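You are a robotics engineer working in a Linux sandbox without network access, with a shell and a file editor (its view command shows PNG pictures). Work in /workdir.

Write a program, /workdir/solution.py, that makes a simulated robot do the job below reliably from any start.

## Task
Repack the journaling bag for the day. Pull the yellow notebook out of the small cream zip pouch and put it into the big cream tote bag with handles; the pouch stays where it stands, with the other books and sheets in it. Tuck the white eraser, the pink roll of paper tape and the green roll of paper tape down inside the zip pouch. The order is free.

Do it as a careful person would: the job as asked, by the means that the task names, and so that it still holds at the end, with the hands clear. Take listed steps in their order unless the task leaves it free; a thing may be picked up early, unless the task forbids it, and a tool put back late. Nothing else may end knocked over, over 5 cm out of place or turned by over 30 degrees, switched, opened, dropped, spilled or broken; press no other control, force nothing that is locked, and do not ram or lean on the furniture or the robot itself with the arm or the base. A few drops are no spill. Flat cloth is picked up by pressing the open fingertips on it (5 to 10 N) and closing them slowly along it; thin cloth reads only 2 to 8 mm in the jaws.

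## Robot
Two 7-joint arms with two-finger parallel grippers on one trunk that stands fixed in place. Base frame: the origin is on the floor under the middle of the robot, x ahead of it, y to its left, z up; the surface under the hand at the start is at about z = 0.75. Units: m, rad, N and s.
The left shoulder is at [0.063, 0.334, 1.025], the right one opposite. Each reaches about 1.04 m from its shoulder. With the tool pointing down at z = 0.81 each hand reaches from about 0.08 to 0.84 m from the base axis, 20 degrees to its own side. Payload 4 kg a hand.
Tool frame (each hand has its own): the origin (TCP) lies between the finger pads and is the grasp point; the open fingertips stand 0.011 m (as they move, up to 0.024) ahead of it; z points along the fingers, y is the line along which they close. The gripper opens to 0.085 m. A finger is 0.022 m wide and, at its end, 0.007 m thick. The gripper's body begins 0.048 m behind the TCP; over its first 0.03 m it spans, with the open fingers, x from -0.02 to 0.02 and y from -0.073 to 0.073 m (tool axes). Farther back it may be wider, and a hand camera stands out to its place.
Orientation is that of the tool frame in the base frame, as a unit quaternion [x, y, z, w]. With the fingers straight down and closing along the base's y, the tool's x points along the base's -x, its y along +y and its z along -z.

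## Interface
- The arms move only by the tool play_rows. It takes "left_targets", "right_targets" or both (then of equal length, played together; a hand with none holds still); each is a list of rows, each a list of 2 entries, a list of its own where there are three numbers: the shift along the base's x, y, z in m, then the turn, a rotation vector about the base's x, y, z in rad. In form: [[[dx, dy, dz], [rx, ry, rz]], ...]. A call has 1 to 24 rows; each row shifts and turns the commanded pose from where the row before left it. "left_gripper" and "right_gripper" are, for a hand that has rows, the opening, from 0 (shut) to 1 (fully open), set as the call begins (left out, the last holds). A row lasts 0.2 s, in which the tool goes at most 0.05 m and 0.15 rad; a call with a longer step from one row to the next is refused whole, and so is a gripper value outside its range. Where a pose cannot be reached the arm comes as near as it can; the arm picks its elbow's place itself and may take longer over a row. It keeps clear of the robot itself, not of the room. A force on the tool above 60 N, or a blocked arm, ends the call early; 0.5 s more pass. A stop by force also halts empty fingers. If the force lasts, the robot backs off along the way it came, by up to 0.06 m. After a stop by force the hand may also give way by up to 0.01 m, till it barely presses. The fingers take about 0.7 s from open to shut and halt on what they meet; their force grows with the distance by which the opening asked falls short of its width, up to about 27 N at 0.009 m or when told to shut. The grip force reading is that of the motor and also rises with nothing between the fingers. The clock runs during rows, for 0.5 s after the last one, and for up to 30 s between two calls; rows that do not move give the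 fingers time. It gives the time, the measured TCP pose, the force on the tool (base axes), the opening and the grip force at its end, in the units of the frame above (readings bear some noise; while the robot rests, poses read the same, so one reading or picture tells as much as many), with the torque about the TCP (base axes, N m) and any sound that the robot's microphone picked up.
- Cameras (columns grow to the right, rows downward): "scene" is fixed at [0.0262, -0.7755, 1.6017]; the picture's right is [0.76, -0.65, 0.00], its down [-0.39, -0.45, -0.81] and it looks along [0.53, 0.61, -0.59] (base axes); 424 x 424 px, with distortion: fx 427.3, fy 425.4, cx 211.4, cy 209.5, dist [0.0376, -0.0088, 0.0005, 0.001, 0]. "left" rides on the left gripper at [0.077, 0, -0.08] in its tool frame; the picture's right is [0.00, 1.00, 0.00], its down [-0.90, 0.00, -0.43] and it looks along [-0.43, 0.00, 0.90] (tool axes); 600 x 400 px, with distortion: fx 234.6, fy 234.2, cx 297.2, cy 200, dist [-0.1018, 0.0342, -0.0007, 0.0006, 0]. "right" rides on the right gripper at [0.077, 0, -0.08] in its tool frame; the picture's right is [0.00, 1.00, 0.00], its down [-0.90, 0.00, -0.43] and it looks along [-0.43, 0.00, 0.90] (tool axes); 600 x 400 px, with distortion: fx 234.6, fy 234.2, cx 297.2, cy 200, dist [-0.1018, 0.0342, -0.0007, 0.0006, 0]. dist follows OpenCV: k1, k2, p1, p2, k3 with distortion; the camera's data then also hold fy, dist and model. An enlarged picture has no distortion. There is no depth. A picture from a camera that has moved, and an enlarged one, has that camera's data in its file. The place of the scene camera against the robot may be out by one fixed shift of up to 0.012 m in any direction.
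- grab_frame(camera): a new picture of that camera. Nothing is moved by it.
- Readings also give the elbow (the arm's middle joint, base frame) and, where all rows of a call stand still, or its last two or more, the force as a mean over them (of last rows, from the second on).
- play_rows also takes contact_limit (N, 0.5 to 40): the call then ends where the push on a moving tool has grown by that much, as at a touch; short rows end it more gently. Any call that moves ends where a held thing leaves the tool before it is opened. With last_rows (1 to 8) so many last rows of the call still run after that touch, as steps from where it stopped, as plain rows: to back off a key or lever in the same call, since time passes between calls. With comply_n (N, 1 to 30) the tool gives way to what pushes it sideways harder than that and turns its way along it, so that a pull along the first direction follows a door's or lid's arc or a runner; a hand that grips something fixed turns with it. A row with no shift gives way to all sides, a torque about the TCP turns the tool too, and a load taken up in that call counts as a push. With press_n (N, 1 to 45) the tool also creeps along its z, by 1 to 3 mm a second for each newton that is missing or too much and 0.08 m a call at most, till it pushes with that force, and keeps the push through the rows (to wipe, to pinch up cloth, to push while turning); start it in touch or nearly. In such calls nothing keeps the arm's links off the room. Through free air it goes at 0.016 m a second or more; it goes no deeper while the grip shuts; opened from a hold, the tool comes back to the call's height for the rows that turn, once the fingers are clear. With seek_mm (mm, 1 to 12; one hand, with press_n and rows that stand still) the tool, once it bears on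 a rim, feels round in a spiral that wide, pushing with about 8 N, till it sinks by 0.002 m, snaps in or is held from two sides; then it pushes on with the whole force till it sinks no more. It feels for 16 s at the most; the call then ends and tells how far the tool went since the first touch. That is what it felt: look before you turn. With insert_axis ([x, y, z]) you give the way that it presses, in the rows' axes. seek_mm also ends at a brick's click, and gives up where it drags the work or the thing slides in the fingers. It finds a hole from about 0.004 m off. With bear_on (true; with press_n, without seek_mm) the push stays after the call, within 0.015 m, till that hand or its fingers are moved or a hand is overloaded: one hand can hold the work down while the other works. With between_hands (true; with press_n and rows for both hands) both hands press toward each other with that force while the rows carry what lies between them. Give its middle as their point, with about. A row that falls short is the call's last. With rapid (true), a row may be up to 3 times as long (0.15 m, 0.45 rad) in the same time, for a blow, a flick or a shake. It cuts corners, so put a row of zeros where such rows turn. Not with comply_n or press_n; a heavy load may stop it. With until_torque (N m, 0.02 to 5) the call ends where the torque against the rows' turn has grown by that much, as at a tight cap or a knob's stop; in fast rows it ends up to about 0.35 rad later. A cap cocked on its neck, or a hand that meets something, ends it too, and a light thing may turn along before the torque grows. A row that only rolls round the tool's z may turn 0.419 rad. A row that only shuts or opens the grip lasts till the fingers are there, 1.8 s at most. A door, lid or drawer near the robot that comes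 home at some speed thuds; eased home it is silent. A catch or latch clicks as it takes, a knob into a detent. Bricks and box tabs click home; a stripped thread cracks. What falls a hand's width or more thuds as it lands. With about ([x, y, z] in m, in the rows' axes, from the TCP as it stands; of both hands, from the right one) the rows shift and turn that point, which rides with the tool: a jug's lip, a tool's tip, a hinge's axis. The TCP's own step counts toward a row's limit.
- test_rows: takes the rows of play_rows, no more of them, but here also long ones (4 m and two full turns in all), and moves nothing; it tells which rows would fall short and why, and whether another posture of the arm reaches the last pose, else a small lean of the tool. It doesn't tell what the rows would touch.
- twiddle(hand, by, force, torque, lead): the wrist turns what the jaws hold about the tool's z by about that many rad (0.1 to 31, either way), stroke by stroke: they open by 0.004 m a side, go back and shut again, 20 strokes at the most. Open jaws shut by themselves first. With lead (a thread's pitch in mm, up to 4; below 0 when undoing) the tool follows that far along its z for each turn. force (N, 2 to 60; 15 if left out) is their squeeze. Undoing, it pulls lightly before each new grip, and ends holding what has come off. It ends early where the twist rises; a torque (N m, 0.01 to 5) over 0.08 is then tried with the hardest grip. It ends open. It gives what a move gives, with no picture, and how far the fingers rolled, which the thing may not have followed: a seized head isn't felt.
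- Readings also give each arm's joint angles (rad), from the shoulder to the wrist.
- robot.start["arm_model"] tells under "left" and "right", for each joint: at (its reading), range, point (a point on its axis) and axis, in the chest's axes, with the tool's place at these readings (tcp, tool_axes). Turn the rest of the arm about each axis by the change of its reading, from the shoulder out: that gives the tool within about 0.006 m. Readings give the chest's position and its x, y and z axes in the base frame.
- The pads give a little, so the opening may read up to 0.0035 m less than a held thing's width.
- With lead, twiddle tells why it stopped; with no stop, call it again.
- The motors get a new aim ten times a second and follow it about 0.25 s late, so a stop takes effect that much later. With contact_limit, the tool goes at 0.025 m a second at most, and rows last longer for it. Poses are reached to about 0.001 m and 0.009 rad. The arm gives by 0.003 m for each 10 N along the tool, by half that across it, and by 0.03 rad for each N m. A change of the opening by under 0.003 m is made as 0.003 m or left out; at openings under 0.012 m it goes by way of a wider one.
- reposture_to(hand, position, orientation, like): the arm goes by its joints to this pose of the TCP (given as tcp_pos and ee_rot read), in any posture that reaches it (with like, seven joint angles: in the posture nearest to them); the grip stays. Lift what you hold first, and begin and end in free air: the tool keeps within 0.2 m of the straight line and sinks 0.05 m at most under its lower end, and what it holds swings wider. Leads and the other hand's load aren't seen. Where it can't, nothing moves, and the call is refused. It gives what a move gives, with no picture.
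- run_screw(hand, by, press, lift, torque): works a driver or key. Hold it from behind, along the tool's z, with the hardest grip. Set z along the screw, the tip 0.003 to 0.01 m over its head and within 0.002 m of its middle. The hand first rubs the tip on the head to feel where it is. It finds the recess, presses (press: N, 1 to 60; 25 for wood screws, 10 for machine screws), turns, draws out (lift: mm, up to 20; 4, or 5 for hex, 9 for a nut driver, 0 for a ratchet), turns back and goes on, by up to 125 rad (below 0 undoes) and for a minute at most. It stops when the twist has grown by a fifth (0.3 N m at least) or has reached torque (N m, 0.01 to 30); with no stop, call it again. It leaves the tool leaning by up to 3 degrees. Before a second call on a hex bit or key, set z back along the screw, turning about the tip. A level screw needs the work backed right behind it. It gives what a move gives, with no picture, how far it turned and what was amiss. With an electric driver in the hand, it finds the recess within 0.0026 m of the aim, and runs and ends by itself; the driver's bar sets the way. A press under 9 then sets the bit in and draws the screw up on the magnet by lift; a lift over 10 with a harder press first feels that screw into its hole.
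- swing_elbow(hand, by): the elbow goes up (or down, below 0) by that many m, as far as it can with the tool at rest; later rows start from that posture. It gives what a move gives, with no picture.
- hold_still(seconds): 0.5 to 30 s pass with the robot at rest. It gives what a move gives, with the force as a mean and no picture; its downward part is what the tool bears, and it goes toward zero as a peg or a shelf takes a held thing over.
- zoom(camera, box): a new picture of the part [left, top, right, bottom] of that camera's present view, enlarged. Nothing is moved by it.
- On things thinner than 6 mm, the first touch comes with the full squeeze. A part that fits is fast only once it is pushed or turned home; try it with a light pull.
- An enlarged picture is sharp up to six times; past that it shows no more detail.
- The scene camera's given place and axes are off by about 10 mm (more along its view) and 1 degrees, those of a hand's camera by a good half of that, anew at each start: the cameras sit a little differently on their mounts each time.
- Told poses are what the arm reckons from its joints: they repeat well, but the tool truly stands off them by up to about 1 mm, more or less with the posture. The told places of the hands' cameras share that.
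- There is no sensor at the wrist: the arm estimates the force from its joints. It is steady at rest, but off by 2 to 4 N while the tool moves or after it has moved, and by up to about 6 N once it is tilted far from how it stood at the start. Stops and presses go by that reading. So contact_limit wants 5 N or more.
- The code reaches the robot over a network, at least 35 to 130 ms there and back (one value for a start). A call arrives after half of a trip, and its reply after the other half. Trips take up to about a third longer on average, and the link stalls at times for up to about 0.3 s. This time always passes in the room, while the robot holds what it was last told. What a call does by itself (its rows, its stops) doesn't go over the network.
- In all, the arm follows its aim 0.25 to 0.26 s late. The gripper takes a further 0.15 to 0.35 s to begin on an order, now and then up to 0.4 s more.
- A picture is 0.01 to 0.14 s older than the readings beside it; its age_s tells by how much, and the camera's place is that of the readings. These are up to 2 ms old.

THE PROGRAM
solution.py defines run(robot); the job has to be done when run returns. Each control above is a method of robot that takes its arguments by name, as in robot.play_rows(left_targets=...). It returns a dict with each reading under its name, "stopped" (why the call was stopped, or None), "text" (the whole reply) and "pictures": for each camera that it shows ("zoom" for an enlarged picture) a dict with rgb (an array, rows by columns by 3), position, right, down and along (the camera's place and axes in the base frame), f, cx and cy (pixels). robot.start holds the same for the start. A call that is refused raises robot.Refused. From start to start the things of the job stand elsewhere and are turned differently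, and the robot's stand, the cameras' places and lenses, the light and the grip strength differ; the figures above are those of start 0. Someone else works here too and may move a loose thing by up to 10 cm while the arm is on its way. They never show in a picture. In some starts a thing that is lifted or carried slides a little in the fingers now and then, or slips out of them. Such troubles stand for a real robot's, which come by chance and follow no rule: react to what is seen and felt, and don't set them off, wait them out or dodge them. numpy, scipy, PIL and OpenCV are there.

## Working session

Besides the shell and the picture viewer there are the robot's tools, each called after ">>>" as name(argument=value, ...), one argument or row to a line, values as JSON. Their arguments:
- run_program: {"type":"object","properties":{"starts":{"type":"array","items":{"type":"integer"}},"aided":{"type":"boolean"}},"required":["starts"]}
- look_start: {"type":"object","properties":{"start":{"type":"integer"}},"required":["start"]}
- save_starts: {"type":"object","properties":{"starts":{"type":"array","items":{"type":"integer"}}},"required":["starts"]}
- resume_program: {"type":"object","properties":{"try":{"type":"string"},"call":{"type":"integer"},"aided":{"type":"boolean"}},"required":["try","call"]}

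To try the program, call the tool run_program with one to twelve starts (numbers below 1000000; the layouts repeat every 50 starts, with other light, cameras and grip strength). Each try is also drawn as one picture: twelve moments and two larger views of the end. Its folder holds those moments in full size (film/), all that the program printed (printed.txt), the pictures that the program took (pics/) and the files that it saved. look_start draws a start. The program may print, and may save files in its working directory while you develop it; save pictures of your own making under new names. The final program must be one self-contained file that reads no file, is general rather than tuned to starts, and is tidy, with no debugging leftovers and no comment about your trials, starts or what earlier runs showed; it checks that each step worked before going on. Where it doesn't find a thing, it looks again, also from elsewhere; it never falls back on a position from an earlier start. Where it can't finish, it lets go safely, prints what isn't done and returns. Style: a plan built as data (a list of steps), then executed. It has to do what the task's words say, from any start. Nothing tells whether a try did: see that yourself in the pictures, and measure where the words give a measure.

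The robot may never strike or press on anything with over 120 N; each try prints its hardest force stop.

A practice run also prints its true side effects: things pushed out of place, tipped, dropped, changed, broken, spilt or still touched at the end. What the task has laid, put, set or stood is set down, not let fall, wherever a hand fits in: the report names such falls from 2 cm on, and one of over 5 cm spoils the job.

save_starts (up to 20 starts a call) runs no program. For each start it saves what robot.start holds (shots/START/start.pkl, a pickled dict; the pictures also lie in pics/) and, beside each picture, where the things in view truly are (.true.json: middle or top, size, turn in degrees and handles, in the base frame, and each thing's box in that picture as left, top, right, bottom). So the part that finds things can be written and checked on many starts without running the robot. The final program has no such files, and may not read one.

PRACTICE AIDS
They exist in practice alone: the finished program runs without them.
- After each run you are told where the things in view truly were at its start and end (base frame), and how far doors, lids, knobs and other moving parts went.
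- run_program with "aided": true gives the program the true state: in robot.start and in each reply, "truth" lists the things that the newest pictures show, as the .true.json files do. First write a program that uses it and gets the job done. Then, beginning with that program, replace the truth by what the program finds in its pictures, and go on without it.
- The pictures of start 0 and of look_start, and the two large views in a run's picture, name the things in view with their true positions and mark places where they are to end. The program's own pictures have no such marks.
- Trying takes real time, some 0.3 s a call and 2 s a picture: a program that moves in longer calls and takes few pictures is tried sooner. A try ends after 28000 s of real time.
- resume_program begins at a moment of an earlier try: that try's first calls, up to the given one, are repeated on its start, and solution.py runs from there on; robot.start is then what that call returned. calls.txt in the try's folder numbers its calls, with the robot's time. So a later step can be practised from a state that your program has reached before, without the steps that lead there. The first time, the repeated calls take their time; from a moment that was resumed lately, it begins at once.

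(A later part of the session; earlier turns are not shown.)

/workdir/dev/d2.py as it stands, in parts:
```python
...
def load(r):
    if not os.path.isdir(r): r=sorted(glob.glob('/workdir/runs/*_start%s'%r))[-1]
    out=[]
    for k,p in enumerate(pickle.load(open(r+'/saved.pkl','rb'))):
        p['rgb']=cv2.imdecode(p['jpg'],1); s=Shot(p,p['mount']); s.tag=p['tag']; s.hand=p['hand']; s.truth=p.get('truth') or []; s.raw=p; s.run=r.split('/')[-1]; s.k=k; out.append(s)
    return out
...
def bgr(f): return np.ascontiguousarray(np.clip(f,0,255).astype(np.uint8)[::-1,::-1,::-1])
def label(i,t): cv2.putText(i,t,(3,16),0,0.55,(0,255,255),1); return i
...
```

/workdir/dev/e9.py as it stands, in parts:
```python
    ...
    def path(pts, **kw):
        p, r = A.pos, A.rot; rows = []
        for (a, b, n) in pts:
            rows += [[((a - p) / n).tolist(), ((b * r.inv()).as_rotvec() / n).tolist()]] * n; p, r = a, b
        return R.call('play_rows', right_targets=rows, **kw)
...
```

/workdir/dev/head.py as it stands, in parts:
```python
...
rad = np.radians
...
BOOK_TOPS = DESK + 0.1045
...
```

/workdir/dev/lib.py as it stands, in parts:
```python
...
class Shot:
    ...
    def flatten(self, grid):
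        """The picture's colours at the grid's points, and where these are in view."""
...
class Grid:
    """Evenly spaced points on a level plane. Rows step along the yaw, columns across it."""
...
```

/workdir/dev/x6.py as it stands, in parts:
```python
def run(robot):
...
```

```bash
cd /workdir/dev; cat job.py
```

```text
# ---------------------------------------------------------------- grasps

PICK_PITCH = rad(50)
SLOT_SHIFTS = {PINK_ROLL: -0.032, GREEN_ROLL: 0.018, ERASER: -0.007}
# The notebook is lifted this far, turned askew so that it can stand on its neighbours, and gripped again further down.
NOTEBOOK_LIFT, NOTEBOOK_SKEW, REGRIP = 0.116, rad(9), 0.019
# The notebook's way into the tote: its lower edge across the gap, that edge's height over the desk, and its least lean.
INTO_TOTE = [(-0.012, 0.215, 28), (-0.007, 0.12, 25), (-0.003, 0.09, 23), (0.001, 0.03, 20), (0, 0.008, 20)]


@dataclass(eq=False)
class Grasp:
    """A way to take a thing. Its lead, in the tool frame, is the edge that goes first into the bag.

    A small thing goes into the pouch from one side (1 or -1), at a shift along it. With side 0 it is only brought nearer.
    """
    model: Model
    arm: Arm
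    pose: Pose
    width: float
    lead: np.ndarray
    side: int = 0
    shift: float = 0.0
    cost: float = 0.0

    def leading(self, place, turn=0.0):
        """The grasp's pose, turned about the vertical, with its lead at a place."""
        return Pose.putting(self.lead, place, self.pose.heading + turn, self.pose.pitch, self.pose.roll)

    def made_at(self, pose):
        """The same thing, where it is, gripped with the hand at another pose."""
        return replace(self, pose=pose, lead=pose.local(self.pose.point(self.lead)))


def side_grasps(model, arm, item, pitch):
    """Grasps on the sides of a flat item. The slanted ones leave its far part free."""
    if model.period:
        ways = [(item.yaw + quarter * np.pi / 2, *np.roll(item.size[:2], quarter)) for quarter in range(4)]
    else:
        ways = [(heading, *item.size[:2]) for heading in rad(np.arange(0, 360, 15))]
    for heading, length, width in ways:
        inset = length / 2 - min(0.016, length / 4) if model.period else 0
        back = (0.0126 + inset) * np.sin(pitch) / np.sin(PICK_PITCH)
        height = TIP_AHEAD * np.cos(pitch) + TIP_HALF_WIDTH * np.sin(pitch)
        pose = Pose(raised_to(item.top - toward(heading) * back, DESK + height), heading, pitch)
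        lead = pose.local(raised_to(item.top + toward(heading) * length / 2, DESK))
        yield Grasp(model, arm, pose, width, lead, cost=0.25 * (width > length))


def at_slot(grasp, slot, across, height, tilt):
    """The pose that holds an item on edge with its lead at the slot, tilted back by some degrees."""
    heading = slot.yaw + grasp.side * np.pi / 2
    place = slot.top + toward(heading) * across + UP * height
    return Pose.putting(grasp.lead, place, heading, PICK_PITCH + rad(tilt - 90))


def book_grasp(arm, book, pitch):
    """A pinch on the strip by which the notebook stands above its neighbours, with the fingertips on these."""
    along = toward(wrap(book.yaw, np.pi))
    corner = raised_to(book.top, BOOK_TOPS) - along * (0.011 - 0.006 * min(1, pitch / rad(20)))
    pose = Pose.putting([-TIP_HALF_WIDTH, 0, TIP_AHEAD], corner, bearing(along), pitch)
    return Grasp(NOTEBOOK, arm, pose, book.size[1], pose.local(raised_to(book.top, DESK)), cost=(pitch / rad(20)) ** 2)


def into_tote(planner):
    """The level direction in which one crosses the tote from its front to the planner."""
    return toward(wrap(planner.yaw - np.pi / 2, np.pi))


def way_into_tote(grasp, planner, offset=0.0):
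    """Poses that slide the held notebook down in front of the tote's books, and its last lean. None if out of reach."""
    arm, inward = grasp.arm, into_tote(planner)
    heading = bearing(inward) - arm.side * np.pi / 2
    way = []
    for across, height, least in INTO_TOTE:
        place = raised_to(planner.top + inward * (across + offset - 0.054) - toward(heading) * 0.008, DESK + height)
        for lean in rad(np.arange(least, 50)):
            rot = Rotation.from_euler('ZXY', [heading, arm.side * lean, -grasp.pose.pitch]) * FINGERS_DOWN
            pose = Pose.of(place - rot.apply(grasp.lead), rot)
            if arm.stretch(pose) < FARTHEST_WRIST:
                break
        else:
            return None
        way.append(pose)
    return way, lean


# ---------------------------------------------------------------- the job

class Job:
    def __init__(self, robot):
        self.robot = robot
        readings = dict(robot.start)
        self.arms = [Arm(robot, hand, readings) for hand in ('left', 'right')]
        self.places = {}
        self.lookalikes = {}
        self.clutter = None
        self.held = None

    # Moving about

    @property
    def bags(self):
        if POUCH not in self.places or PLANNER not in self.places:
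            return []
        pouch, planner = self.places[POUCH], self.places[PLANNER]
        tote = Thing(raised_to(planner.top - into_tote(planner) * 0.045, DESK + 0.21), planner.yaw, np.array([0.28, 0.27, 0.21]))
        return [replace(pouch, top=pouch.top + UP * 0.005), tote]

    def loose(self, but=None):
        return [self.places[model] for model in SLOT_SHIFTS if model in self.places and model is not but]

    def route(self, start, goal):
        """Up, across and down to the goal, as low as clears the bags."""
        arm = self.arm
        spheres = np.vstack([HAND, [*self.held.lead, 0.02]]) if self.held else HAND
        for height in (0.93, 0.97, 1.01, 1.05, 1.1):
            way = [arm.eased(pose.at_height(max(height, pose.pos[2]))) for pose in (start, goal)]
            if min(clearance(pose, self.bags, spheres) for pose in arm.between(way, 0.04, 0.2)) > 0.035:
                break
        return way + [goal]

    def travel(self, goal, **options):
        near = self.arm.is_at(goal, 0.045, 0.6)
        self.arm.go([goal] if near else self.route(self.arm.pose, goal), **options)

    def park(self):
        arm = self.arm
        arm.follow([arm.eased(arm.pose.at_height(max(arm.pose.pos[2], 1.12)))])
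        arm.unwind(arm.rest)

    def use(self, arm):
        if arm is not self.arm:
            self.park()
            self.arm = arm

    # Holding

    def hold(self, grasp):
        self.held = grasp.made_at(self.arm.pose)
        self.check_hold()

    @property
    def holding(self):
        arm = self.arm
        return self.held is not None and arm.asked + 0.0015 < arm.opening and abs(arm.opening - self.held.width) < 0.005

    def check_hold(self):
        if not self.holding:
            raise Trouble('the fingers do not hold it')

    def release(self, room):
        self.held = None
        self.arm.grip(self.arm.opening + room)

    # Looking

    def survey_shots(self, arm):
        y = arm.side * 0.32
        arm.unwind(Pose(np.array([0.45, y, 1.12]), arm.side * np.pi / 2))
        shots = [arm.look()]
        for pose in (Pose(np.array([0.5, y, 1.2]), 0, rad(28)), Pose(np.array([0.66, 0.8 * y, 1.17]), -0.2 * arm.side, rad(48))):
            arm.follow([pose])
            shots.append(arm.look())
        arm.follow([arm.rest])
        return shots

    def note(self, models, shots):
        """Notes the best fit of each model. The other fits of the first look are other things that look like it."""
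        for model in models:
            fits = [fit for shot in shots for fit in scan(shot, model, shot.place + [0.1, 0, 0], 1.2)]
            things = [thing for _, thing in sorted(fits, key=lambda fit: -fit[0]) if apart(thing, self.lookalikes.get(model, []))]
            if things:
                self.places[model] = things[0]
                self.lookalikes.setdefault(model, [thing for thing in things if things[0].distance(thing.top) > 0.12])

    def survey(self):
        shots = []
        for arm in self.arms:
            own = [Shot(self.robot.start['pictures'][arm.hand], arm.mount), *self.survey_shots(arm)]
            calibrate(own)
            shots += own
        self.note([POUCH, PLANNER, *SLOT_SHIFTS], shots)
        self.clutter = Clutter(shots, self.loose())
        for model in (POUCH, PLANNER):
            if model not in self.places:
                raise Trouble(f'the {model.name} is not in sight')

    def search_desk(self, model):
        self.park()
        self.note([model], [shot for arm in self.arms for shot in self.survey_shots(arm)])
        if model not in self.places:
            raise Trouble(f'the {model.name} is not in sight')

    def sight(self, model, shot):
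        """Notes where the shot shows a thing. Returns how far that is from its last place, or infinity if it is not seen."""
        before = self.places[model]
        thing = locate(shot, model, before, self.lookalikes.get(model, ()))
        if thing is None:
            return np.inf
        self.places[model] = thing
        turn = abs(wrap(thing.yaw - before.yaw, model.period)) if model.period else 0
        return np.linalg.norm(thing.top - before.top) + turn * model.size[0] / 2

    def look_closely(self, model, view):
        """A shot of a thing from the pose that view(place, extra height) gives, taken again if the thing has moved."""
        extra = 0.0
        for _ in range(4):
            self.travel(view(self.places[model], extra), step=0.03, turn=0.12)
            shot = self.arm.look()
            moved = self.sight(model, shot)
            if moved < 0.025 and not extra:
                return shot
            extra = 0.1 if moved == np.inf else 0.0
        raise Trouble(f'the {model.name} is not where it was')

    def look_into_tote(self):
        return self.look_closely(PLANNER, lambda planner, extra: self.arm.view(planner.top - [0.07 + extra, 0, 0], 0.32 + extra))

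    def look_into_pouch(self, rise=0.2):
        return self.look_closely(POUCH, lambda pouch, extra: self.arm.view(pouch.top, rise + extra))

    # The notebook

    def choose_book_grasp(self, arms, book):
        options = []
        for arm, pitch in product(arms, rad(np.arange(0, 40, 5))):
            grasp = book_grasp(arm, book, pitch)
            way = way_into_tote(grasp.made_at(grasp.pose.moved(-UP * REGRIP)), self.places[PLANNER])
            foot = raised_to(book.top, DESK + NOTEBOOK_LIFT + 0.005)
            if way and max(arm.stretch(grasp.leading(foot, turn)) for turn in (0, NOTEBOOK_SKEW)) < FARTHEST_WRIST:
                options.append(replace(grasp, cost=grasp.cost + ((way[1] - rad(20)) / rad(7)) ** 2))
        if not options:
            raise Trouble('no arm reaches both the pouch and the tote')
        return min(options, key=lambda grasp: grasp.cost)

    def find_notebook(self, model, shot):
        book = refine(shot, model, self.places[POUCH], 0.0005)
        if book is None:
            raise Trouble('it does not show in the pouch')
        return book

    def pinch_notebook(self, model):
        pouch = self.places[POUCH]
        self.use(self.choose_book_grasp(self.arms, replace(pouch, size=model.size)).arm)
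        arm = self.arm
        self.look_into_tote()
        grasp = self.choose_book_grasp([arm], self.find_notebook(model, self.look_into_pouch()))
        arm.go([grasp.pose.moved(UP * 0.06), grasp.pose.moved(UP * 0.035)], opening=0.022)
        book = refine(arm.look(), model, Thing(raised_to(grasp.pose.point(grasp.lead), model.level), grasp.pose.heading, model.size), 0.0005)
        if book is None:
            raise Trouble('it is no longer under the fingers')
        self.checked(book, grasp)
        arm.go([grasp.pose.moved(UP * 0.012)], step=0.01)
        arm.settle(grasp.pose.moved(UP * 0.012))
        if arm.lower(grasp.pose, 0.004, 0.002, step=0.002) > 0.002:
            raise Trouble('the fingers did not get down beside it')
        arm.grip(grasp.width - 0.0035)
        self.hold(grasp)

    def checked(self, book, grasp):
        pass

    def lift_notebook(self, model):
        """Raises the notebook over its neighbours, drawing it back from under the end of the zip."""
        arm, grasp, pouch = self.arm, self.held, self.places[POUCH]
        foot = grasp.pose.point(grasp.lead)
        back = -pouch.along * np.clip((foot - pouch.top) @ pouch.along + 0.004, -0.01, 0.011)
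        arm.go([grasp.leading(foot + 0.8 * back + UP * 0.008)], step=0.004)
        arm.go([grasp.leading(foot + back + UP * rise) for rise in (0.04, NOTEBOOK_LIFT)], step=0.02)
        self.check_hold()

    def regrip_notebook(self, model):
        arm, grasp = self.arm, self.held
        foot = arm.pose.point(grasp.lead)
        standing = grasp.leading(raised_to(foot, BOOK_TOPS - 0.001), NOTEBOOK_SKEW)
        arm.follow([grasp.leading(foot, NOTEBOOK_SKEW), standing.moved(UP * 0.007)], turn=0.06)
        if arm.lower(standing, 0.006, 0.004, step=0.002) < -0.004 and self.holding:
            raise Trouble('it does not come to stand on its neighbours')
        self.held = None
        arm.grip(0.021)
        arm.lower(standing.moved(-UP * REGRIP), step=0.005)
        arm.grip(0)
        self.hold(replace(grasp, pose=standing))
        arm.go([arm.eased(arm.pose.moved(UP * 0.035))], step=0.012)
        self.check_hold()
        arm.look()

    def stow_notebook(self, model):
        if not self.held:
            return
        arm = self.arm
        arm.follow([arm.eased(arm.pose.moved(UP * 0.075 - toward(arm.pose.heading) * 0.03))], step=0.025)
        for offset in (0, -0.01, 0.006):
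            way, _ = way_into_tote(self.held, self.places[PLANNER], offset) or (None, None)
            if way is None:
                continue
            arm.go(way[:1], step=0.025, turn=0.1)
            self.check_hold()
            arm.look()
            arm.go(way[1:2], step=0.015)
            arm.follow(way[2:], step=0.005, contact_limit=10)
            self.check_hold()
            self.stowed()
            if arm.pose.point(self.held.lead)[2] < DESK + 0.025:
                break
        else:
            raise Trouble('it meets something on its way down')
        self.release(0.01)
        back = arm.pose.moved(arm.pose.rot.apply([0, 0, -0.045]))
        arm.follow([back], step=0.008)
        arm.go([back.moved([-0.06, 0, 0.14])], step=0.025)
        arm.grip(FULL_OPENING)

    def stowed(self):
        pass

    def confirm_notebook(self, model):
        shot = self.look_into_tote()
        planner = self.places[PLANNER]
        fits = scan(shot, model, planner.top - into_tote(planner) * 0.06, 0.24)
        if not any(-0.11 < (thing.top - planner.top) @ into_tote(planner) < -0.03 for _, thing in fits):
            raise Trouble('it does not show in the tote')

    # The small things

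    def slot(self, shift):
        pouch = self.places[POUCH]
        return replace(pouch, top=raised_to(pouch.top + pouch.along * shift, BOOK_TOPS))

    def awkwardness(self, grasp):
        """How cramped a grasp is for the arm and among the things on the desk. Infinite if it cannot be made."""
        arm, pose = grasp.arm, grasp.pose
        room = min(clearance(pose.moved(UP * rise), self.bags) for rise in (0, 0.05))
        stretch, twist = arm.stretch(pose), abs(arm.twist(pose))
        if room < 0.008 or not NEAREST_WRIST < stretch < FARTHEST_WRIST - 0.003 or twist > 2.7:
            return np.inf
        behind = np.linspace(-0.03 - 0.1 * np.sin(pose.pitch), 0.025, 14)
        under = np.stack(np.meshgrid(behind, np.linspace(-0.06, 0.06, 13)), -1)
        ground = pose.pos + under @ [toward(pose.heading), toward(pose.heading + np.pi / 2)]
        crowding = 15 * max(0, 0.05 - room) + 100 * max(0, 0.012 - clearance(pose, self.loose(grasp.model)))
        strain = 5 * max(0, 0.4 - stretch, stretch - 0.68) + 0.3 * max(0, twist - 1.6)
        return 2 * self.clutter.share(ground) + crowding + strain

    def grasp_options(self, model):
        for arm, pitch in product(self.arms, (PICK_PITCH, PICK_PITCH / 2, 0)):
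            for grasp in side_grasps(model, arm, self.places[model], pitch):
                cost = grasp.cost + self.awkwardness(grasp) + 0.4 * (arm is not self.arm)
                if cost == np.inf:
                    continue
                yield replace(grasp, cost=cost + 1.5 + 0.2 * abs(arm.twist(grasp.pose)))
                if pitch != PICK_PITCH:
                    continue
                for side, shift in product((1, -1), np.arange(SLOT_SHIFTS[model], grasp.width / 2 - 0.054, -0.012)):
                    option = replace(grasp, side=side, shift=shift)
                    goals = [at_slot(option, self.slot(shift), 0, *stage) for stage in ((0.02, 25), (0, 0))]
                    stretch = max(map(arm.stretch, goals))
                    if stretch < FARTHEST_WRIST:
                        turn = abs(arm.twist(grasp.pose) - arm.twist(goals[0]))
                        yield replace(option, cost=cost + 0.2 * turn + 5 * max(0, stretch - 0.68) + 10 * (SLOT_SHIFTS[model] - shift))

    def choose_grasp(self, model):
        for grasp in sorted(self.grasp_options(model), key=lambda grasp: grasp.cost)[:30]:
            self.use(grasp.arm)
            way = self.route(self.arm.pose, grasp.pose)
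            if grasp.side:
                way += self.route(grasp.pose, at_slot(grasp, self.slot(grasp.shift), 0, 0, 0))
            if self.arm.can_follow(way):
                return grasp
        raise Trouble('no arm can take it')

    def approach(self, model):
        """Brings the open fingers over a small thing, following it if it has been moved. Returns the grasp."""
        for _ in range(5):
            if model not in self.places:
                self.search_desk(model)
            grasp, arm = self.choose_grasp(model), self.arm
            hover = arm.eased(grasp.pose.moved(UP * 0.06))
            self.travel(hover, opening=min(grasp.width + 0.024, FULL_OPENING))
            moved = self.sight(model, arm.look())
            if moved == np.inf:
                self.travel(arm.view(self.places[model].top, 0.3))
                moved = self.sight(model, arm.look())
            if moved == np.inf:
                del self.places[model]
            elif moved < 0.014:
                if not arm.is_at(hover):
                    self.travel(hover)
                ways = side_grasps(model, arm, self.places[model], grasp.pose.pitch)
                nearest = min(ways, key=lambda other: abs(wrap(other.pose.heading - grasp.pose.heading)))
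                return replace(grasp, pose=nearest.pose, lead=nearest.lead)
        raise Trouble('it does not stay in its place')

    def take(self, model):
        grasp = self.approach(model)
        arm = self.arm
        arm.go([grasp.pose.moved(UP * 0.04), grasp.pose.moved(UP * 0.02)], step=0.02)
        if arm.lower(grasp.pose, slack=0.004, step=0.005, limit=7) > 0.004:
            raise Trouble('the fingers did not get down beside it')
        arm.grip(grasp.width - 0.012)
        self.hold(grasp)
        arm.look()

    def set_down(self):
        """Lays the held small thing on a free spot that both arms reach."""
        arm, grasp = self.arm, self.held
        middle = np.array([0.45, 0, grasp.pose.pos[2]])
        spots = Grid(middle, 0, 0.24, 0.36, 0.03).points.reshape(-1, 3)

        def cost(pose):
            crowding = max(0, 0.15 - min(thing.distance(pose.pos) for thing in self.bags + self.loose(grasp.model)))
            return self.awkwardness(replace(grasp, pose=pose)) + 10 * crowding + 2 * np.linalg.norm(pose.pos - middle)

        pose = min((replace(grasp.pose, pos=spot, heading=bearing(spot - arm.shoulder)) for spot in spots), key=cost)
        self.travel(pose.moved(UP * 0.02), step=0.03, turn=0.12)
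        self.check_hold()
        arm.lower(pose, slack=0.01, step=0.004, limit=6)
        self.release(0.02)
        item = self.places[grasp.model]
        self.places[grasp.model] = Thing(pose.point(grasp.pose.local(item.top)), item.yaw + pose.heading - grasp.pose.heading, item.size)
        arm.go([pose.moved(UP * 0.06)], step=0.02)

    def pick(self, model):
        for _ in range(3):
            self.take(model)
            if self.held.side:
                return
            self.set_down()
        raise Trouble('no arm can take it to the pouch')

    def slot_view(self, pouch, extra):
        heading = pouch.yaw + self.held.side * np.pi / 2
        pose = Pose.putting(CAMERA, pouch.top + UP * (0.17 + extra) + toward(heading) * (0.015 + extra / 2), heading)
        return self.arm.eased(pose, pose.local(pouch.top))

    def tuck(self, model):
        arm, grasp = self.arm, self.held
        shot = self.look_closely(POUCH, self.slot_view)
        self.check_hold()
        self.tucked = slot = slot_in(shot, self.places[POUCH], grasp.shift)
        arm.go([at_slot(grasp, slot, -0.002, 0.035, 25)], step=0.02, turn=0.1)
        middle = -model.size[2] / 2
        way = [(-0.002, -0.004, 25), (middle - 0.002, -0.004, 25), (middle - 0.002, -0.007, 8), (middle, -0.009, 0), (middle, -0.05, 0)]
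        for offset in (0, 0.003, -0.003, 0.006, -0.006):
            over = at_slot(grasp, slot, offset - 0.002, 0.005, 25)
            arm.go([over], step=0.01)
            arm.settle(over)
            arm.follow([at_slot(grasp, slot, offset + across, *rest) for across, *rest in way], step=0.003, turn=0.06, contact_limit=5)
            depth = BOOK_TOPS - arm.pose.point(grasp.lead)[2]
            self.inserted(slot, depth)
            if depth > 0.0055 or not self.holding:
                break
            arm.go([arm.pose.moved(UP * 0.012)], step=0.006)
        else:
            raise Trouble('it does not go in between the books')
        self.release(0.01)
        del self.places[model]
        arm.go([arm.pose.moved(UP * 0.05)], step=0.015)

    def inserted(self, slot, depth):
        pass

    def press_down(self, model):
        """Presses the shut fingertips down to the books' tops, so that nothing is left standing out of the gap."""
        arm = self.arm
        down = Pose.putting([TIP_HALF_WIDTH, 0, TIP_AHEAD], self.tucked.top + UP * 0.003, arm.pose.heading, arm.pose.pitch)
        arm.go([down.moved(UP * 0.05)], step=0.015)
        arm.grip(0)
        height = arm.lower(down, step=0.005)
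        self.pressed(height)
        arm.go([down.moved(UP * 0.06)], step=0.02)
        arm.grip(FULL_OPENING)
        if height > 0.015:
            raise Trouble('it stands out of the pouch')

    def pressed(self, height):
        pass

    def confirm_tucked(self, model):
        shot = self.look_into_pouch(0.24)
        stray = locate(shot, model, self.places[POUCH], self.lookalikes.get(model, ()))
        if stray:
            self.places[model] = stray
            raise Trouble('it lies beside the pouch')

    # When a step fails

    def let_go(self):
        """Lowers what is held until it rests on something, and opens the fingers."""
        arm = self.arm
        drop = arm.pose.point(self.held.lead)[2] - DESK
        arm.follow([arm.pose.moved(-UP * drop)], step=0.005, contact_limit=5)
        self.release(0.01)

    def recover(self):
        arm, grasp = self.arm, self.held
        if self.holding and grasp.model in SLOT_SHIFTS:
            with suppress(Trouble, self.robot.Refused):
                self.set_down()
        if self.holding:
            self.let_go()
        elif arm.opening > arm.asked + 0.0015:
            self.release(0.01)
        self.held = None
        arm.follow([arm.eased(arm.pose.moved(UP * 0.05))], step=0.012)
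        self.park()
        arm.grip(FULL_OPENING)


# ---------------------------------------------------------------- the plan

@dataclass
class Step:
    """Actions that are run in turn on a thing, and again if one fails. Without an essential step the rest cannot be done."""
    aim: str
    actions: list
    things: tuple = ()
    essential: bool = False


PLAN = [
    Step('find the bags', [Job.survey], essential=True),
    Step('pull the yellow notebook out of the pouch',
         [Job.pinch_notebook, Job.lift_notebook, Job.regrip_notebook], (NOTEBOOK,), essential=True),
    Step('put the yellow notebook into the tote', [Job.stow_notebook, Job.confirm_notebook], (NOTEBOOK,)),
    *[Step(f'tuck the {model.name} into the pouch', [Job.pick, Job.tuck, Job.press_down, Job.confirm_tucked], (model,))
      for model in SLOT_SHIFTS],
    Step('bring the hands clear', [Job.park]),
]


def carry_out(job, step):
    for _ in range(4):
        try:
            for action in step.actions:
                action(job, *step.things)
            return True
        except (Trouble, job.robot.Refused) as trouble:
            print(f'{step.aim}: {trouble}')
            with suppress(Trouble, job.robot.Refused):
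                job.recover()
    return False


def run(robot):
    job = Job(robot)
    blocked = False
    for step in PLAN:
        if blocked or not carry_out(job, step):
            print(f'NOT DONE: {step.aim}')
            blocked = blocked or step.essential
```

```bash
cd /workdir/dev; cat cam.py find.py dbg.py d2.py x6.py
```

```text
# ---------------------------------------------------------------- cameras

class Shot:
    """A picture from a hand camera. The mount is the camera's error: a shift and a turn in its own axes."""

    def __init__(self, picture, mount):
        self.rgb = picture['rgb']
        self.told_place = np.array(picture['position'], float)
        self.told_axes = np.column_stack([picture['right'], picture['down'], picture['along']])
        self.focal = np.array([picture['f'], picture.get('fy') or picture['f']])
        self.middle = np.array([picture['cx'], picture['cy']])
        self.lens = np.zeros(5) if picture.get('dist') is None else np.array(picture['dist'])
        self.mount = mount

    def frame(self, mount=None):
        mount = self.mount if mount is None else mount
        return self.told_place + self.told_axes @ mount[:3], self.told_axes @ Rotation.from_rotvec(mount[3:]).as_matrix()

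    @property
    def place(self):
        return self.frame()[0]

    def project(self, points):
        place, axes = self.frame()
        seen = (points - place) @ axes
        depth = np.maximum(seen[..., 2], 1e-3)
        x, y = seen[..., 0] / depth, seen[..., 1] / depth
        k1, k2, p1, p2, k3 = self.lens
        r = np.minimum(x * x + y * y, 4.0)
        scale = 1 + r * (k1 + r * (k2 + r * k3))
        bent = np.stack([x * scale + 2 * p1 * x * y + p2 * (r + 2 * x * x),
                         y * scale + p1 * (r + 2 * y * y) + 2 * p2 * x * y], -1)
        return bent * self.focal + self.middle

    def flatten(self, grid):
        """The picture's colours at the grid's points, and where these are in view."""
        pixels = self.project(grid.points).astype(np.float32)
        height, width = self.rgb.shape[:2]
        seen = (pixels > 1).all(-1) & (pixels < [width - 2, height - 2]).all(-1)
        spacing = np.linalg.norm(np.diff(pixels, axis=0), axis=-1)[seen[1:]]
        blur = 0.4 * np.median(spacing) if spacing.size else 0
        image = self.rgb.astype(np.float32)
        if blur > 0.5:
            image = cv2.GaussianBlur(image, (0, 0), blur)
        return cv2.remap(image, pixels[..., 0], pixels[..., 1], cv2.INTER_LINEAR, borderMode=cv2.BORDER_REPLICATE), seen


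class Grid:
    """Evenly spaced points on a level plane. Rows step along the yaw, columns across it."""

    def __init__(self, middle, yaw, length, width, cell):
        self.middle, self.yaw, self.cell = np.array(middle, float), yaw, cell
        self.half = np.round(np.array([length, width]) / 2 / cell).astype(int)
        self.points = self.place(np.stack(np.mgrid[:2 * self.half[0] + 1, :2 * self.half[1] + 1], -1))

    def place(self, index):
        offset = (np.asarray(index) - self.half) * self.cell
        return self.middle + offset[..., :1] * toward(self.yaw) + offset[..., 1:] * toward(self.yaw + np.pi / 2)


def blurred(image, sigma):
    return cv2.GaussianBlur(image.astype(np.float32), (0, 0), sigma)


def texture(image):
    """The fine pattern of a picture, free of its lighting."""
    level = np.log(image.mean(-1) + 10)
    detail = blurred(level, 0.8) - blurred(level, 4)
    return np.clip(128 + 45 * detail / np.sqrt(blurred(detail ** 2, 6) + 0.012 ** 2), 0, 255).astype(np.uint8)


def common_points(a, b):
    """Desk-level points at which two shots show the same detail, and how well each pair is fixed along x and y."""
    rise = max(a.place[2], b.place[2]) - DESK
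    grid = Grid([*(a.place + b.place)[:2] / 2, DESK], 0, 2.4 * rise, 2.4 * rise, rise / 280)
    (flat_a, seen_a), (flat_b, seen_b) = a.flatten(grid), b.flatten(grid)
    usable = ndimage.binary_erosion(seen_a & seen_b, iterations=10)
    first, second = texture(flat_a), texture(flat_b)
    corners = cv2.goodFeaturesToTrack(first, 1200, 0.02, 9, mask=usable.astype(np.uint8), blockSize=9)
    if corners is None:
        return np.zeros((0, 3)), np.zeros((0, 3)), np.zeros((0, 2, 2))
    there, found, _ = cv2.calcOpticalFlowPyrLK(first, second, corners, None, winSize=(21, 21), maxLevel=2)
    corners, there = corners[:, 0, ::-1], there[:, 0, ::-1]
    window = np.mgrid[-10:11, -10:11][:, None]
    patches = [ndimage.map_coordinates(image - 128.0, at.T[..., None, None] + window, order=1)
               for image, at in ((first, corners), (second, there))]
    alike = (patches[0] * patches[1]).sum((1, 2)) / (np.prod([np.linalg.norm(p, axis=(1, 2)) for p in patches], 0) + 1)
    slopes = [np.stack(np.gradient(p, axis=(1, 2)), -1) for p in patches]
    shared = np.einsum('nrci,nrcj->nij', *slopes)
    strength, ways = np.linalg.eigh(shared + shared.transpose(0, 2, 1))
    weights = np.clip(strength / (strength[:, 1:] + 1), 0, 1)[..., None] * ways.transpose(0, 2, 1)
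    good = (found.ravel() > 0) & (alike > 0.65)
    return grid.place(corners[good]), grid.place(there[good]), weights[good]


def calibrate(shots):
    """Sets the shots' shared mount so that they agree on where the details of the desk are."""
    mount = shots[0].mount
    for tolerances in ((0.004, 0.0015), (0.0008, 0.0004)):
        pairs = []
        for a, b in combinations(shots, 2):
            *points, weights = common_points(a, b)
            pairs.append((weights, [(s, (p - s.place) @ s.frame()[1]) for s, p in zip((a, b), points)]))

        def misfit(guess, tolerance):
            errors = [guess / [0.008, 0.008, 0.008, 0.012, 0.012, 0.012]]
            for weights, sightings in pairs:
                hits = []
                for shot, rays in sightings:
                    place, axes = shot.frame(guess)
                    rays = rays @ axes.T
                    hits.append(place[:2] + rays[:, :2] * (DESK - place[2]) / rays[:, 2:])
                errors.append(np.einsum('nij,nj->ni', weights, hits[0] - hits[1]).ravel() / tolerance)
            return np.concatenate(errors)

        for tolerance in tolerances:
            mount[:] = least_squares(misfit, mount, loss='cauchy', x_scale=1e-3, args=(tolerance,)).x


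# ---------------------------------------------------------------- finding things

BRIGHTER = (1.0, 1.0, 1.0)
REDDER = (8.0, -8.0, 0.0)
LESS_RED = (-8.0, 8.0, 0.0)
YELLOWER = (3.0, 3.0, -6.0)
# Tape colours, as the logarithms of red over green and of green over blue.
TINTS = {'pink': (0.2, 0.02), 'green': (-0.11, 0.08), 'yellow': (0.1, 0.28)}


def edges(corners, colour, count):
    """Probes along a line of corners (mm). To the left of the line the colour is stronger than to its right."""
    corners = np.array(corners, float) / 1000
    run = np.r_[0, np.cumsum(np.linalg.norm(np.diff(corners, axis=0), axis=1))]
    marks = np.linspace(0, run[-1], count + 1)
    stops = np.column_stack([np.interp(marks, run, column) for column in corners.T])
    return [((a + b) / 2, bearing(b - a) + np.pi / 2, colour) for a, b in zip(stops, stops[1:])]


def stripe(corners, colour, count, width):
    """Probes along both sides of a stripe of that colour and width (mm)."""
    return [(point - width / 2000 * toward(inward)[:2], inward, colour)
            for point, normal, _ in edges(corners, colour, count) for inward in (normal, normal + np.pi)]


def ring(radius, colour, count, width):
    return stripe([radius * toward(angle)[:2] for angle in np.linspace(0, 2 * np.pi, 8 * count)], colour, count, width)


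def rectangle(u0, u1, v0, v1, colour, along, across):
    corners = [(u0, v0), (u1, v0), (u1, v1), (u0, v1), (u0, v0)]
    return [probe for i, count in enumerate([along, across] * 2) for probe in edges(corners[i:i + 2], colour, count)]


@dataclass(eq=False)
class Model:
    """What a thing's top looks like: its edges, the turn after which it looks the same, and the score it must reach."""
    name: str
    size: np.ndarray
    probes: list
    period: float
    least: float
    tint: str = None

    @property
    def level(self):
        return DESK + self.size[2]


POUCH_RIM = [(-95, 7.5), (-75, 18.5), (-60, 24), (-40, 27.5), (-5, 30), (35, 33), (55, 30), (65, 26), (87, 3),
             (55, -23.5), (35, -32.5), (15, -36.5), (-5, -37), (-25, -35), (-45, -29.5), (-65, -20.5), (-95, -1)]
PINK_ROLL = Model('pink roll', np.array([0.042, 0.042, 0.015]), ring(18, BRIGHTER, 24, 6), 0, 0.52, 'pink')
GREEN_ROLL = replace(PINK_ROLL, name='green roll', tint='green')
ERASER = Model('eraser', np.array([0.062, 0.022, 0.012]), rectangle(-31, 31, -11, 11, BRIGHTER, 10, 6), np.pi, 0.7)
POUCH = Model('pouch', np.array([0.21, 0.07, 0.125]), stripe(POUCH_RIM, BRIGHTER, 32, 5.5), 2 * np.pi, 0.5)
NOTEBOOK = Model('yellow notebook', np.array([0.156, 0.0132, 0.109]), rectangle(-78, 78, -6.6, 6.6, YELLOWER, 16, 3), np.pi, 0.45)
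# The tote is found by the red planner with a strap that stands in it.
PLANNER = Model('tote', np.array([0.184, 0.036, 0.136]),
                rectangle(-13, 13, -14, 14, REDDER, 0, 6) + stripe([(-90, 0), (90, 0)], REDDER, 8, 36)
                + rectangle(-85, -15, -14, 14, LESS_RED, 4, 0) + rectangle(15, 85, -14, 14, LESS_RED, 4, 0)
                + rectangle(-86, 86, -13, 13, BRIGHTER, 0, 3), np.pi, 0.42)


def search(shot, model, grid, turns, count=1):
    """The places on the grid where the model fits best, as pairs of a score (at most 1) and a thing."""
    flat, seen = shot.flatten(grid)
    slopes = np.gradient(blurred(np.log(flat + 12), 1.0) * 2.8, axis=(0, 1))
    margin = int(max(np.linalg.norm(probe[0]) for probe in model.probes) / grid.cell) + 2
    rows, columns = seen.shape

    @cache
    def response(colour, direction):
        along, across, _ = toward(direction * np.pi / 12)
        contrast = (along * slopes[0] + across * slopes[1]) @ np.float32(colour)
        return np.pad((np.tanh(contrast) * seen).astype(np.float32), margin)

    best, best_turn = np.full(seen.shape, -np.inf, np.float32), np.zeros(seen.shape)
    for turn in turns:
        total = np.zeros_like(best)
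        for point, normal, colour in model.probes:
            offset = point[0] * toward(turn) + point[1] * toward(turn + np.pi / 2)
            row, column = np.round(offset[:2] / grid.cell).astype(int) + margin
            total += response(colour, round((normal + turn) * 12 / np.pi) % 24)[row:row + rows, column:column + columns]
        best_turn[total > best] = turn
        best = np.maximum(best, total)
    peaks = np.argwhere(best == ndimage.maximum_filter(best, int(0.03 / grid.cell)))
    peaks = peaks[np.argsort(-best[tuple(peaks.T)])[:count]]
    return [(best[tuple(peak)] / len(model.probes), Thing(grid.place(peak), grid.yaw + best_turn[tuple(peak)], model.size))
            for peak in peaks]


def tint_of(shot, roll):
    grid = Grid(roll.top, 0, 0.044, 0.044, 0.001)
    on_tape = abs(np.linalg.norm(grid.points - roll.top, axis=-1) - 0.0185) < 0.0015
    tint = -np.diff(np.log(np.median(shot.flatten(grid)[0][on_tape], axis=0) + 8))
    return min(TINTS, key=lambda name: np.linalg.norm(tint - TINTS[name]))


def scan(shot, model, middle, extent):
    """All good fits of the model, at any turn, in a square of the desk."""
    cell = 0.0025 if model.size[0] > 0.1 else 0.002
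    turns = np.arange(0, model.period + 1e-6, 2.5 * cell / model.size[0])
    fits = search(shot, model, Grid(raised_to(middle, model.level), 0, extent, extent, cell), turns, 5)
    return [(score, thing) for score, thing in fits
            if score > model.least and (model.tint is None or tint_of(shot, thing) == model.tint)]


def refine(shot, model, thing, cell=0.0008):
    """Fits the model finely where it is expected. Returns None if it does not fit there."""
    grid = Grid(raised_to(thing.top, model.level), thing.yaw, *(model.size[:2] + 0.025), cell)
    turns = np.arange(-10, 11) * cell / model.size[0] if model.period else [0]
    score, thing = search(shot, model, grid, turns)[0]
    return thing if score > model.least else None


def apart(thing, others):
    return all(np.linalg.norm(thing.top - other.top) > 0.02 for other in others)


def locate(shot, model, near, lookalikes=()):
    """The thing in a close view, found up to a hand's width from where it was. Returns None if it is not there."""
    fits = scan(shot, model, near.top, 0.26 + model.size[0])
    return next(filter(None, (refine(shot, model, thing) for _, thing in fits if apart(thing, lookalikes))), None)


def slot_in(shot, pouch, shift):
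    """The middle of the gap between the two books that stay in the pouch, at a shift along it."""
    grid = Grid(raised_to(pouch.top + pouch.along * shift, BOOK_TOPS), pouch.yaw, 0.07, 0.05, 0.0004)
    blue = np.median(shot.flatten(grid)[0][..., 2], axis=0)
    slope = ndimage.gaussian_filter1d(np.log(blue + 5), 1.5, order=1)
    offsets = (np.arange(len(blue)) - grid.half[1]) * grid.cell
    left = offsets[np.argmax(slope * (abs(offsets - 0.0095) < 0.0075))]
    right = offsets[np.argmin(slope * (abs(offsets + 0.0065) < 0.0075))]
    return Thing(grid.middle + pouch.across * (left + right) / 2, pouch.yaw, np.array([0.14, left - right, BOOK_TOPS - DESK]))


class Clutter:
    """Where things lie on the desk: the places that look unlike bare wood in every shot."""

    def __init__(self, shots, loose):
        self.grid = Grid([0.65, 0, DESK + 0.01], 0, 1.1, 2.0, 0.004)
        self.taken = np.ones(self.grid.points.shape[:2], bool)
        for shot in shots:
            flat, seen = shot.flatten(self.grid)
            level = np.log(flat + 8)
            tint = level[..., 0] - level[..., 2]
            contrast = np.sqrt(blurred((level - blurred(level, 2.5)) ** 2, 2).mean(-1))
            self.taken &= ~seen | (abs(tint - np.median(tint[seen])) > 0.3) | (contrast > 0.09)
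        for thing in loose:
            self.taken &= thing.distance(self.grid.points) > 0.016

    def share(self, points):
        """The share of these points that have something lying under them."""
        index = (np.reshape(points, (-1, 3)) - self.grid.middle)[:, :2] / self.grid.cell + self.grid.half
        return ndimage.map_coordinates(self.taken.astype(float), index.T, order=0, cval=1).mean()




# ================= development logging (not part of the final program)
import pickle, sys, time as _time
np.set_printoptions(precision=1, suppress=True, linewidth=200)
_S = dict(saved=[], stack=[], log=open('log.txt', 'w'), truth={}, job=None, ref=None)
def L(*a):
    j = _S['job']
    print('%6.1f' % j.arm.readings['time'], *a, file=_S['log'], flush=True)
_NAMES = {'pink roll': 'washi tape roll', 'green roll': 'washi tape roll', 'eraser': 'eraser', 'pouch': 'canvas zip pouch', 'yellow notebook': 'yellow notebook', 'tote': 'canvas tote bag'}
def _true(arm, model, near):
    c = [t for t in arm.readings.get('truth') or [] if t['name'] == _NAMES[model.name]]
    return min(c, key=lambda t: np.linalg.norm(np.subtract(t['centre'], near))) if c else None
_look = Arm.look
def look(self):
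    shot = _look(self)
    j = _S['job']; tag = _S['stack'][-1] if _S['stack'] else ''
    p = self.readings['pictures'][self.hand]
    _S['saved'].append(dict({k: v for k, v in p.items() if k != 'rgb'}, jpg=cv2.imencode('.jpg', p['rgb'], [1, 97])[1], tag=tag, hand=self.hand, truth=self.readings.get('truth'), pos=self.read('tcp_pos'), quat=self.read('ee_rot'),
                            opening=self.opening, mount=self.mount, time=self.readings['time'], held=j.held and dict(name=j.held.model.name, pose=(j.held.pose.pos, j.held.pose.heading, j.held.pose.pitch, j.held.pose.roll), lead=j.held.lead, width=j.held.width)))
    msg = ''
    if j.held:
        t = _true(self, j.held.model, self.pose.pos)
        if t:
            loc = self.pose.local(np.array(t['centre']))
            if _S['ref'] is None or _S['ref'][0] is not j.held.pose: _S['ref'] = (j.held.pose, loc)
            msg = 'inhand %s tilt %s yaw %s' % ((loc - _S['ref'][1]) * 1e3, t.get('tilt'), t.get('yaw'))
    L('  look', len(_S['saved']) - 1, tag, self.hand, 'w %.1f' % (self.opening * 1e3), msg)
    return shot
Arm.look = look
_call = Arm.call
def call(self, control, **a):
    r = _call(self, control, **a)
    if r.get('stopped') and 'changed by as much' not in str(r['stopped']): L('  STOPPED', str(r['stopped'])[:80], self.pose.pos * 1e3)
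    for line in r['text'].split('\n'):
        if 'out of reach' in line or 'sound' in line.lower() or 'heard' in line: L('  TEXT', line[:200])
    return r
Arm.call = call
_locate = locate
def locate(shot, model, near, *a, **k):
    th = _locate(shot, model, near, *a, **k)
    t = _true(_S['job'].arm, model, near.top if th is None else th.top)
    L('  locate', model.name, None if th is None else 'at %s moved %s' % (th.top[:2] * 1e3, (th.top - near.top)[:2] * 1e3), '' if t is None else ('true %s' % t['centre'] if th is None else 'err %s' % ((th.top - t['centre'])[:2] * 1e3)))
    return th
_slot_in = slot_in
def slot_in(shot, pouch, shift):
    s = _slot_in(shot, pouch, shift)
    L('  slot centre %.1f width %.1f shift %.0f' % ((s.top - pouch.top) @ pouch.across * 1e3, s.size[1] * 1e3, shift * 1e3))
    return s
def _wrap(name):
    f = getattr(Job, name)
    def g(self, *a, **k):
        _S['job'] = self; _S['stack'].append(name)
        if name in _LOUD: L(name, *[x.name for x in a if isinstance(x, Model)])
        try:
            r = f(self, *a, **k)
            if isinstance(r, Grasp): L('  grasp', r.arm.hand, 'head %.0f pitch %.0f side %d width %.0f cost %.2f' % (np.degrees(r.pose.heading), np.degrees(r.pose.pitch), r.side, r.width * 1e3, r.cost))
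            if name == 'hold': L('  hold w %.1f dz %.1f' % (self.arm.opening * 1e3, (self.arm.pose.pos - a[0].pose.pos)[2] * 1e3))
            return r
        except Exception as e:
            if not hasattr(e, 'logged'): L('  TROUBLE in', name, repr(e)[:300], 'w %.1f' % (self.arm.opening * 1e3), self.arm.pose.pos * 1e3, np.array(self.arm.read('joint angles'))); e.logged = 1
            raise
        finally:
            _S['stack'].pop()
    setattr(Job, name, g)
    return f, g
_QUIET = {'checked', 'stowed', 'pressed', 'release', 'slot_view', 'look_closely', 'find_notebook', 'route', 'travel', 'loose', 'slot', 'awkwardness', 'grasp_options', 'inserted', 'sight', 'note', 'use', 'check_hold'}
_LOUD = {n for n, f in vars(Job).items() if callable(f) and not n.startswith('_')} - _QUIET - {'hold', 'choose_grasp', 'choose_book_grasp', 'look_into_tote', 'look_into_pouch', 'survey_shots', 'pick'}
_map = dict(_wrap(n) for n, f in list(vars(Job).items()) if callable(f) and not n.startswith('_') and n not in _QUIET)
for _step in PLAN: _step.actions = [_map.get(f, f) for f in _step.actions]
def inserted(self, slot, depth): L('  inserted depth %.1f pitch %.0f w %.1f' % (depth * 1e3, np.degrees(self.arm.pose.pitch), self.arm.opening * 1e3))
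Job.inserted = inserted
def checked(self, book, grasp):
    t = _true(self.arm, NOTEBOOK, book.top); foot = grasp.pose.point(grasp.lead)
    L('  book: second look - first', (book.top - foot)[:2] * 1e3, 'yaw %.1f %.1f' % (np.degrees(grasp.pose.heading), np.degrees(book.yaw)), 'first - true', None if t is None else (foot - t['centre'])[:2] * 1e3)
Job.checked = checked
def stowed(self): L('  stowed at %.1f' % ((self.arm.pose.point(self.held.lead)[2] - DESK) * 1e3), self.arm.read('wrist_force'))
Job.stowed = stowed
def pressed(self, h): L('  pressed %.1f' % (h * 1e3))
Job.pressed = pressed
_lower = Arm.lower
def lower(self, *a, **k):
    h = _lower(self, *a, **k); L('  lower %.1f' % (h * 1e3), self.read('wrist_force')); return h
Arm.lower = lower
_unwind = Arm.unwind
def unwind(self, goal):
    _unwind(self, goal); L('  unwind', self.hand, self.is_at(goal), np.array(self.read('joint angles')))
Arm.unwind = unwind
_run = run
def run(robot):
    try:
        _run(robot)
    finally:
        L('end')
        pickle.dump(_S['saved'], open('saved.pkl', 'wb'))
import sys,pickle,os,glob; sys.path.insert(0,'/workdir/dev')
from lib import *
from grid import grid as G
np.set_printoptions(precision=2,suppress=True,linewidth=180)
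def load(r):
    if not os.path.isdir(r): r=sorted(glob.glob('/workdir/runs/*_start%s'%r))[-1]
    out=[]
    for k,p in enumerate(pickle.load(open(r+'/saved.pkl','rb'))):
        p['rgb']=cv2.imdecode(p['jpg'],1); s=Shot(p,p['mount']); s.tag=p['tag']; s.hand=p['hand']; s.truth=p.get('truth') or []; s.raw=p; s.run=r.split('/')[-1]; s.k=k; out.append(s)
    return out
def true(shots,name):
    for s in shots:
        for t in s.truth:
            if t['name']==name: return t
def bgr(f): return np.ascontiguousarray(np.clip(f,0,255).astype(np.uint8)[::-1,::-1,::-1])
def label(i,t): cv2.putText(i,t,(3,16),0,0.55,(0,255,255),1); return i
def pic(s): return label(np.ascontiguousarray(s.rgb[...,::-1]),f'{s.run} {s.k} {s.tag}')
if __name__=='__main__':
    ims=[]
    for a in sys.argv[2:]:
        r,ks=a.split(':'); S=load(r); ims+=[pic(S[int(k)]) for k in ks.split(',')]
    cv2.imwrite('/workdir/v/a.png',G(ims,int(sys.argv[1])))
def run(robot):
    R = dict(robot.start); arm = Arm(robot, 'left', R)
    lead = next(side_grasps(PINK_ROLL, arm, Thing(np.array([0.5, 0, PINK_ROLL.level]), 0, PINK_ROLL.size), PICK_PITCH)).lead
    grasp = Grasp(PINK_ROLL, arm, None, 0.042, lead, -1)
    yaw = rad(-8); ac = toward(yaw + np.pi / 2); al = toward(yaw)
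    ims = []
    def truth(tag=None):
        r = robot.grab_frame(camera='left')
        if tag:
            im = r['pictures']['left']['rgb'][100:400, 150:450, ::-1].copy(); im = (255 * (im / 255) ** 0.6).astype(np.uint8); cv2.putText(im, tag, (3, 16), 0, 0.5, (0, 255, 255), 1); ims.append(im)
        return {t['name']: t for t in r['truth']}
    def faces(T):
        m = T.get('white memo book'); g = T.get('grey notebook cover')
        o = np.array([0.674, -0.056, 0])
        return [None if m is None else round((np.array(m['centre']) - o) @ ac * 1e3, 1), m and m['tilt'], None if g is None else round((np.array(g['handles'][0]) - o) @ ac * 1e3, 1)]
    def say(tag, r=None):
        T = truth(tag)
        print(tag, 'depth %.1f pitch %.0f w %.1f' % ((BOOK_TOPS - arm.pose.point(lead)[2]) * 1e3, np.degrees(arm.pose.pitch), arm.opening * 1e3), R['left_wrist_force'], faces(T), T['canvas zip pouch']['centre'], str(r)[:18])
    say('start')
    slot = Thing(raised_to(np.array([0.674, -0.056, 0]) - al * 0.012, BOOK_TOPS), yaw, None)
    arm.go([Pose(np.array([0.6, -0.02, 0.97]), rad(82)), Pose(np.array([0.6, -0.02, 0.97]), rad(-98), rad(5))])
    for name, tilt in (('45', 45), ('55', 55)):
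        arm.follow([at_slot(grasp, slot, 0, 0.03, tilt)], step=0.02, turn=0.1)
        over = at_slot(grasp, slot, 0, 0.003, tilt); arm.go([over], step=0.01); arm.settle(over); say(name + ' over')
        deep = 0.015 * np.sin(rad(tilt)) + 0.002
        r = arm.follow([at_slot(grasp, slot, 0, -deep, tilt)], step=0.002, contact_limit=8); say('wedge', r)
        if r:
            r = arm.follow([at_slot(grasp, slot, 0, -deep, tilt)], step=0.002, contact_limit=5); say('wedge2', r)
        r = arm.follow([at_slot(grasp, slot, 0, -deep, tilt).moved(al * d) for d in (0.004, -0.004, 0)], step=0.003, contact_limit=8); say('wiggle', r)
        arm.follow([arm.pose.moved(UP * 0.03)], step=0.01); say('out')
    while len(ims) % 6: ims.append(ims[0] * 0)
    cv2.imwrite('x.png', np.vstack([np.hstack(ims[i:i + 6]) for i in range(0, len(ims), 6)]))
```

```bash
cd /workdir/dev; ls /workdir/runs; cat grid.py; cat > t21.py <<'E'
from d2 import *
ims=[]
for r in sorted(glob.glob('/workdir/runs/0[12]*')):
    if not os.path.exists(r+'/saved.pkl'): continue
    try: S=load(r)
    except Exception as e: print(r,e); continue
    for s in S:
        if s.tag in('tuck','confirm_tucked'):
            t=[t for t in s.truth if t['name']=='canvas zip pouch']
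            if not t: continue
            g=Grid([*t[0]['centre'][:2],BOOK_TOPS],rad(-7.6),0.23,0.1,0.0008)
            f,seen=s.flatten(g)
            ims.append(label(bgr(255*(f/255)**0.8),f'{s.run[:3]}.{s.run[9:]}.{s.k}'))
print(len(ims))
cv2.imwrite('/workdir/v/a.png',G(ims[-45:],15))
E
python t21.py
```

```text
002_start1
005_start0
006_start0
007_start0
008_start0
009_start0
010_start0
011_start0
012_start0
013_start0
014_start0
015_start0
016_start0
016_start11
016_start31
016_start35
017_start0
017_start11
018_start0
018_start11
018_start35
018_start4
019_start101
019_start102
019_start107
019_start108
019_start109
019_start113
019_start115
019_start131
019_start133
019_start134
019_start143
019_start147
020_start201
020_start202
020_start208
020_start212
020_start213
020_start246
021_start202
022_start202
023_start202
024_start202
025_start202
026_start202
027_start202
028_start202
029_start201
029_start202
029_start212
029_start246
030_start246
031_start246
032_start246
import sys,cv2,numpy as np
def grid(ims,cols,w=None):
    if w: ims=[cv2.resize(i,(w,int(i.shape[0]*w/i.shape[1])),interpolation=cv2.INTER_AREA if w<i.shape[1] else cv2.INTER_CUBIC) for i in ims]
    H=max(i.shape[0] for i in ims); W=max(i.shape[1] for i in ims)
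    rows=(len(ims)+cols-1)//cols
    o=np.zeros((rows*H,cols*W,3),np.uint8)
    for k,i in enumerate(ims):
        o[k//cols*H:k//cols*H+i.shape[0],k%cols*W:k%cols*W+i.shape[1]]=i
    return o
if __name__=='__main__':
    out,cols,w=sys.argv[1],int(sys.argv[2]),int(sys.argv[3])
    ims=[]
    for f in sys.argv[4:]:
        i=cv2.imread(f); cv2.putText(i,'/'.join(f.split('/')[-2:])[-28:],(3,14),0,0.45,(0,255,255),1); ims.append(i)
    cv2.imwrite(out,grid(ims,cols,w or None))
/workdir/runs/010_start0 string indices must be integers, not 'str'
/workdir/runs/011_start0 string indices must be integers, not 'str'
/workdir/runs/012_start0 string indices must be integers, not 'str'
/workdir/runs/013_start0 string indices must be integers, not 'str'
/workdir/runs/016_start0 string indices must be integers, not 'str'
/workdir/runs/016_start11 string indices must be integers, not 'str'
/workdir/runs/016_start31 string indices must be integers, not 'str'
/workdir/runs/016_start35 string indices must be integers, not 'str'
/workdir/runs/017_start0 'jpg'
/workdir/runs/017_start11 'jpg'
/workdir/runs/018_start0 'jpg'
/workdir/runs/018_start11 'jpg'
/workdir/runs/018_start35 'jpg'
/workdir/runs/018_start4 'jpg'
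/workdir/runs/019_start101 'jpg'
/workdir/runs/019_start102 'jpg'
/workdir/runs/019_start107 'jpg'
/workdir/runs/019_start108 'jpg'
/workdir/runs/019_start109 'jpg'
/workdir/runs/019_start113 'jpg'
/workdir/runs/019_start115 'jpg'
/workdir/runs/019_start131 'jpg'
/workdir/runs/019_start133 'jpg'
/workdir/runs/019_start134 'jpg'
/workdir/runs/019_start143 'jpg'
/workdir/runs/019_start147 'jpg'
48
```

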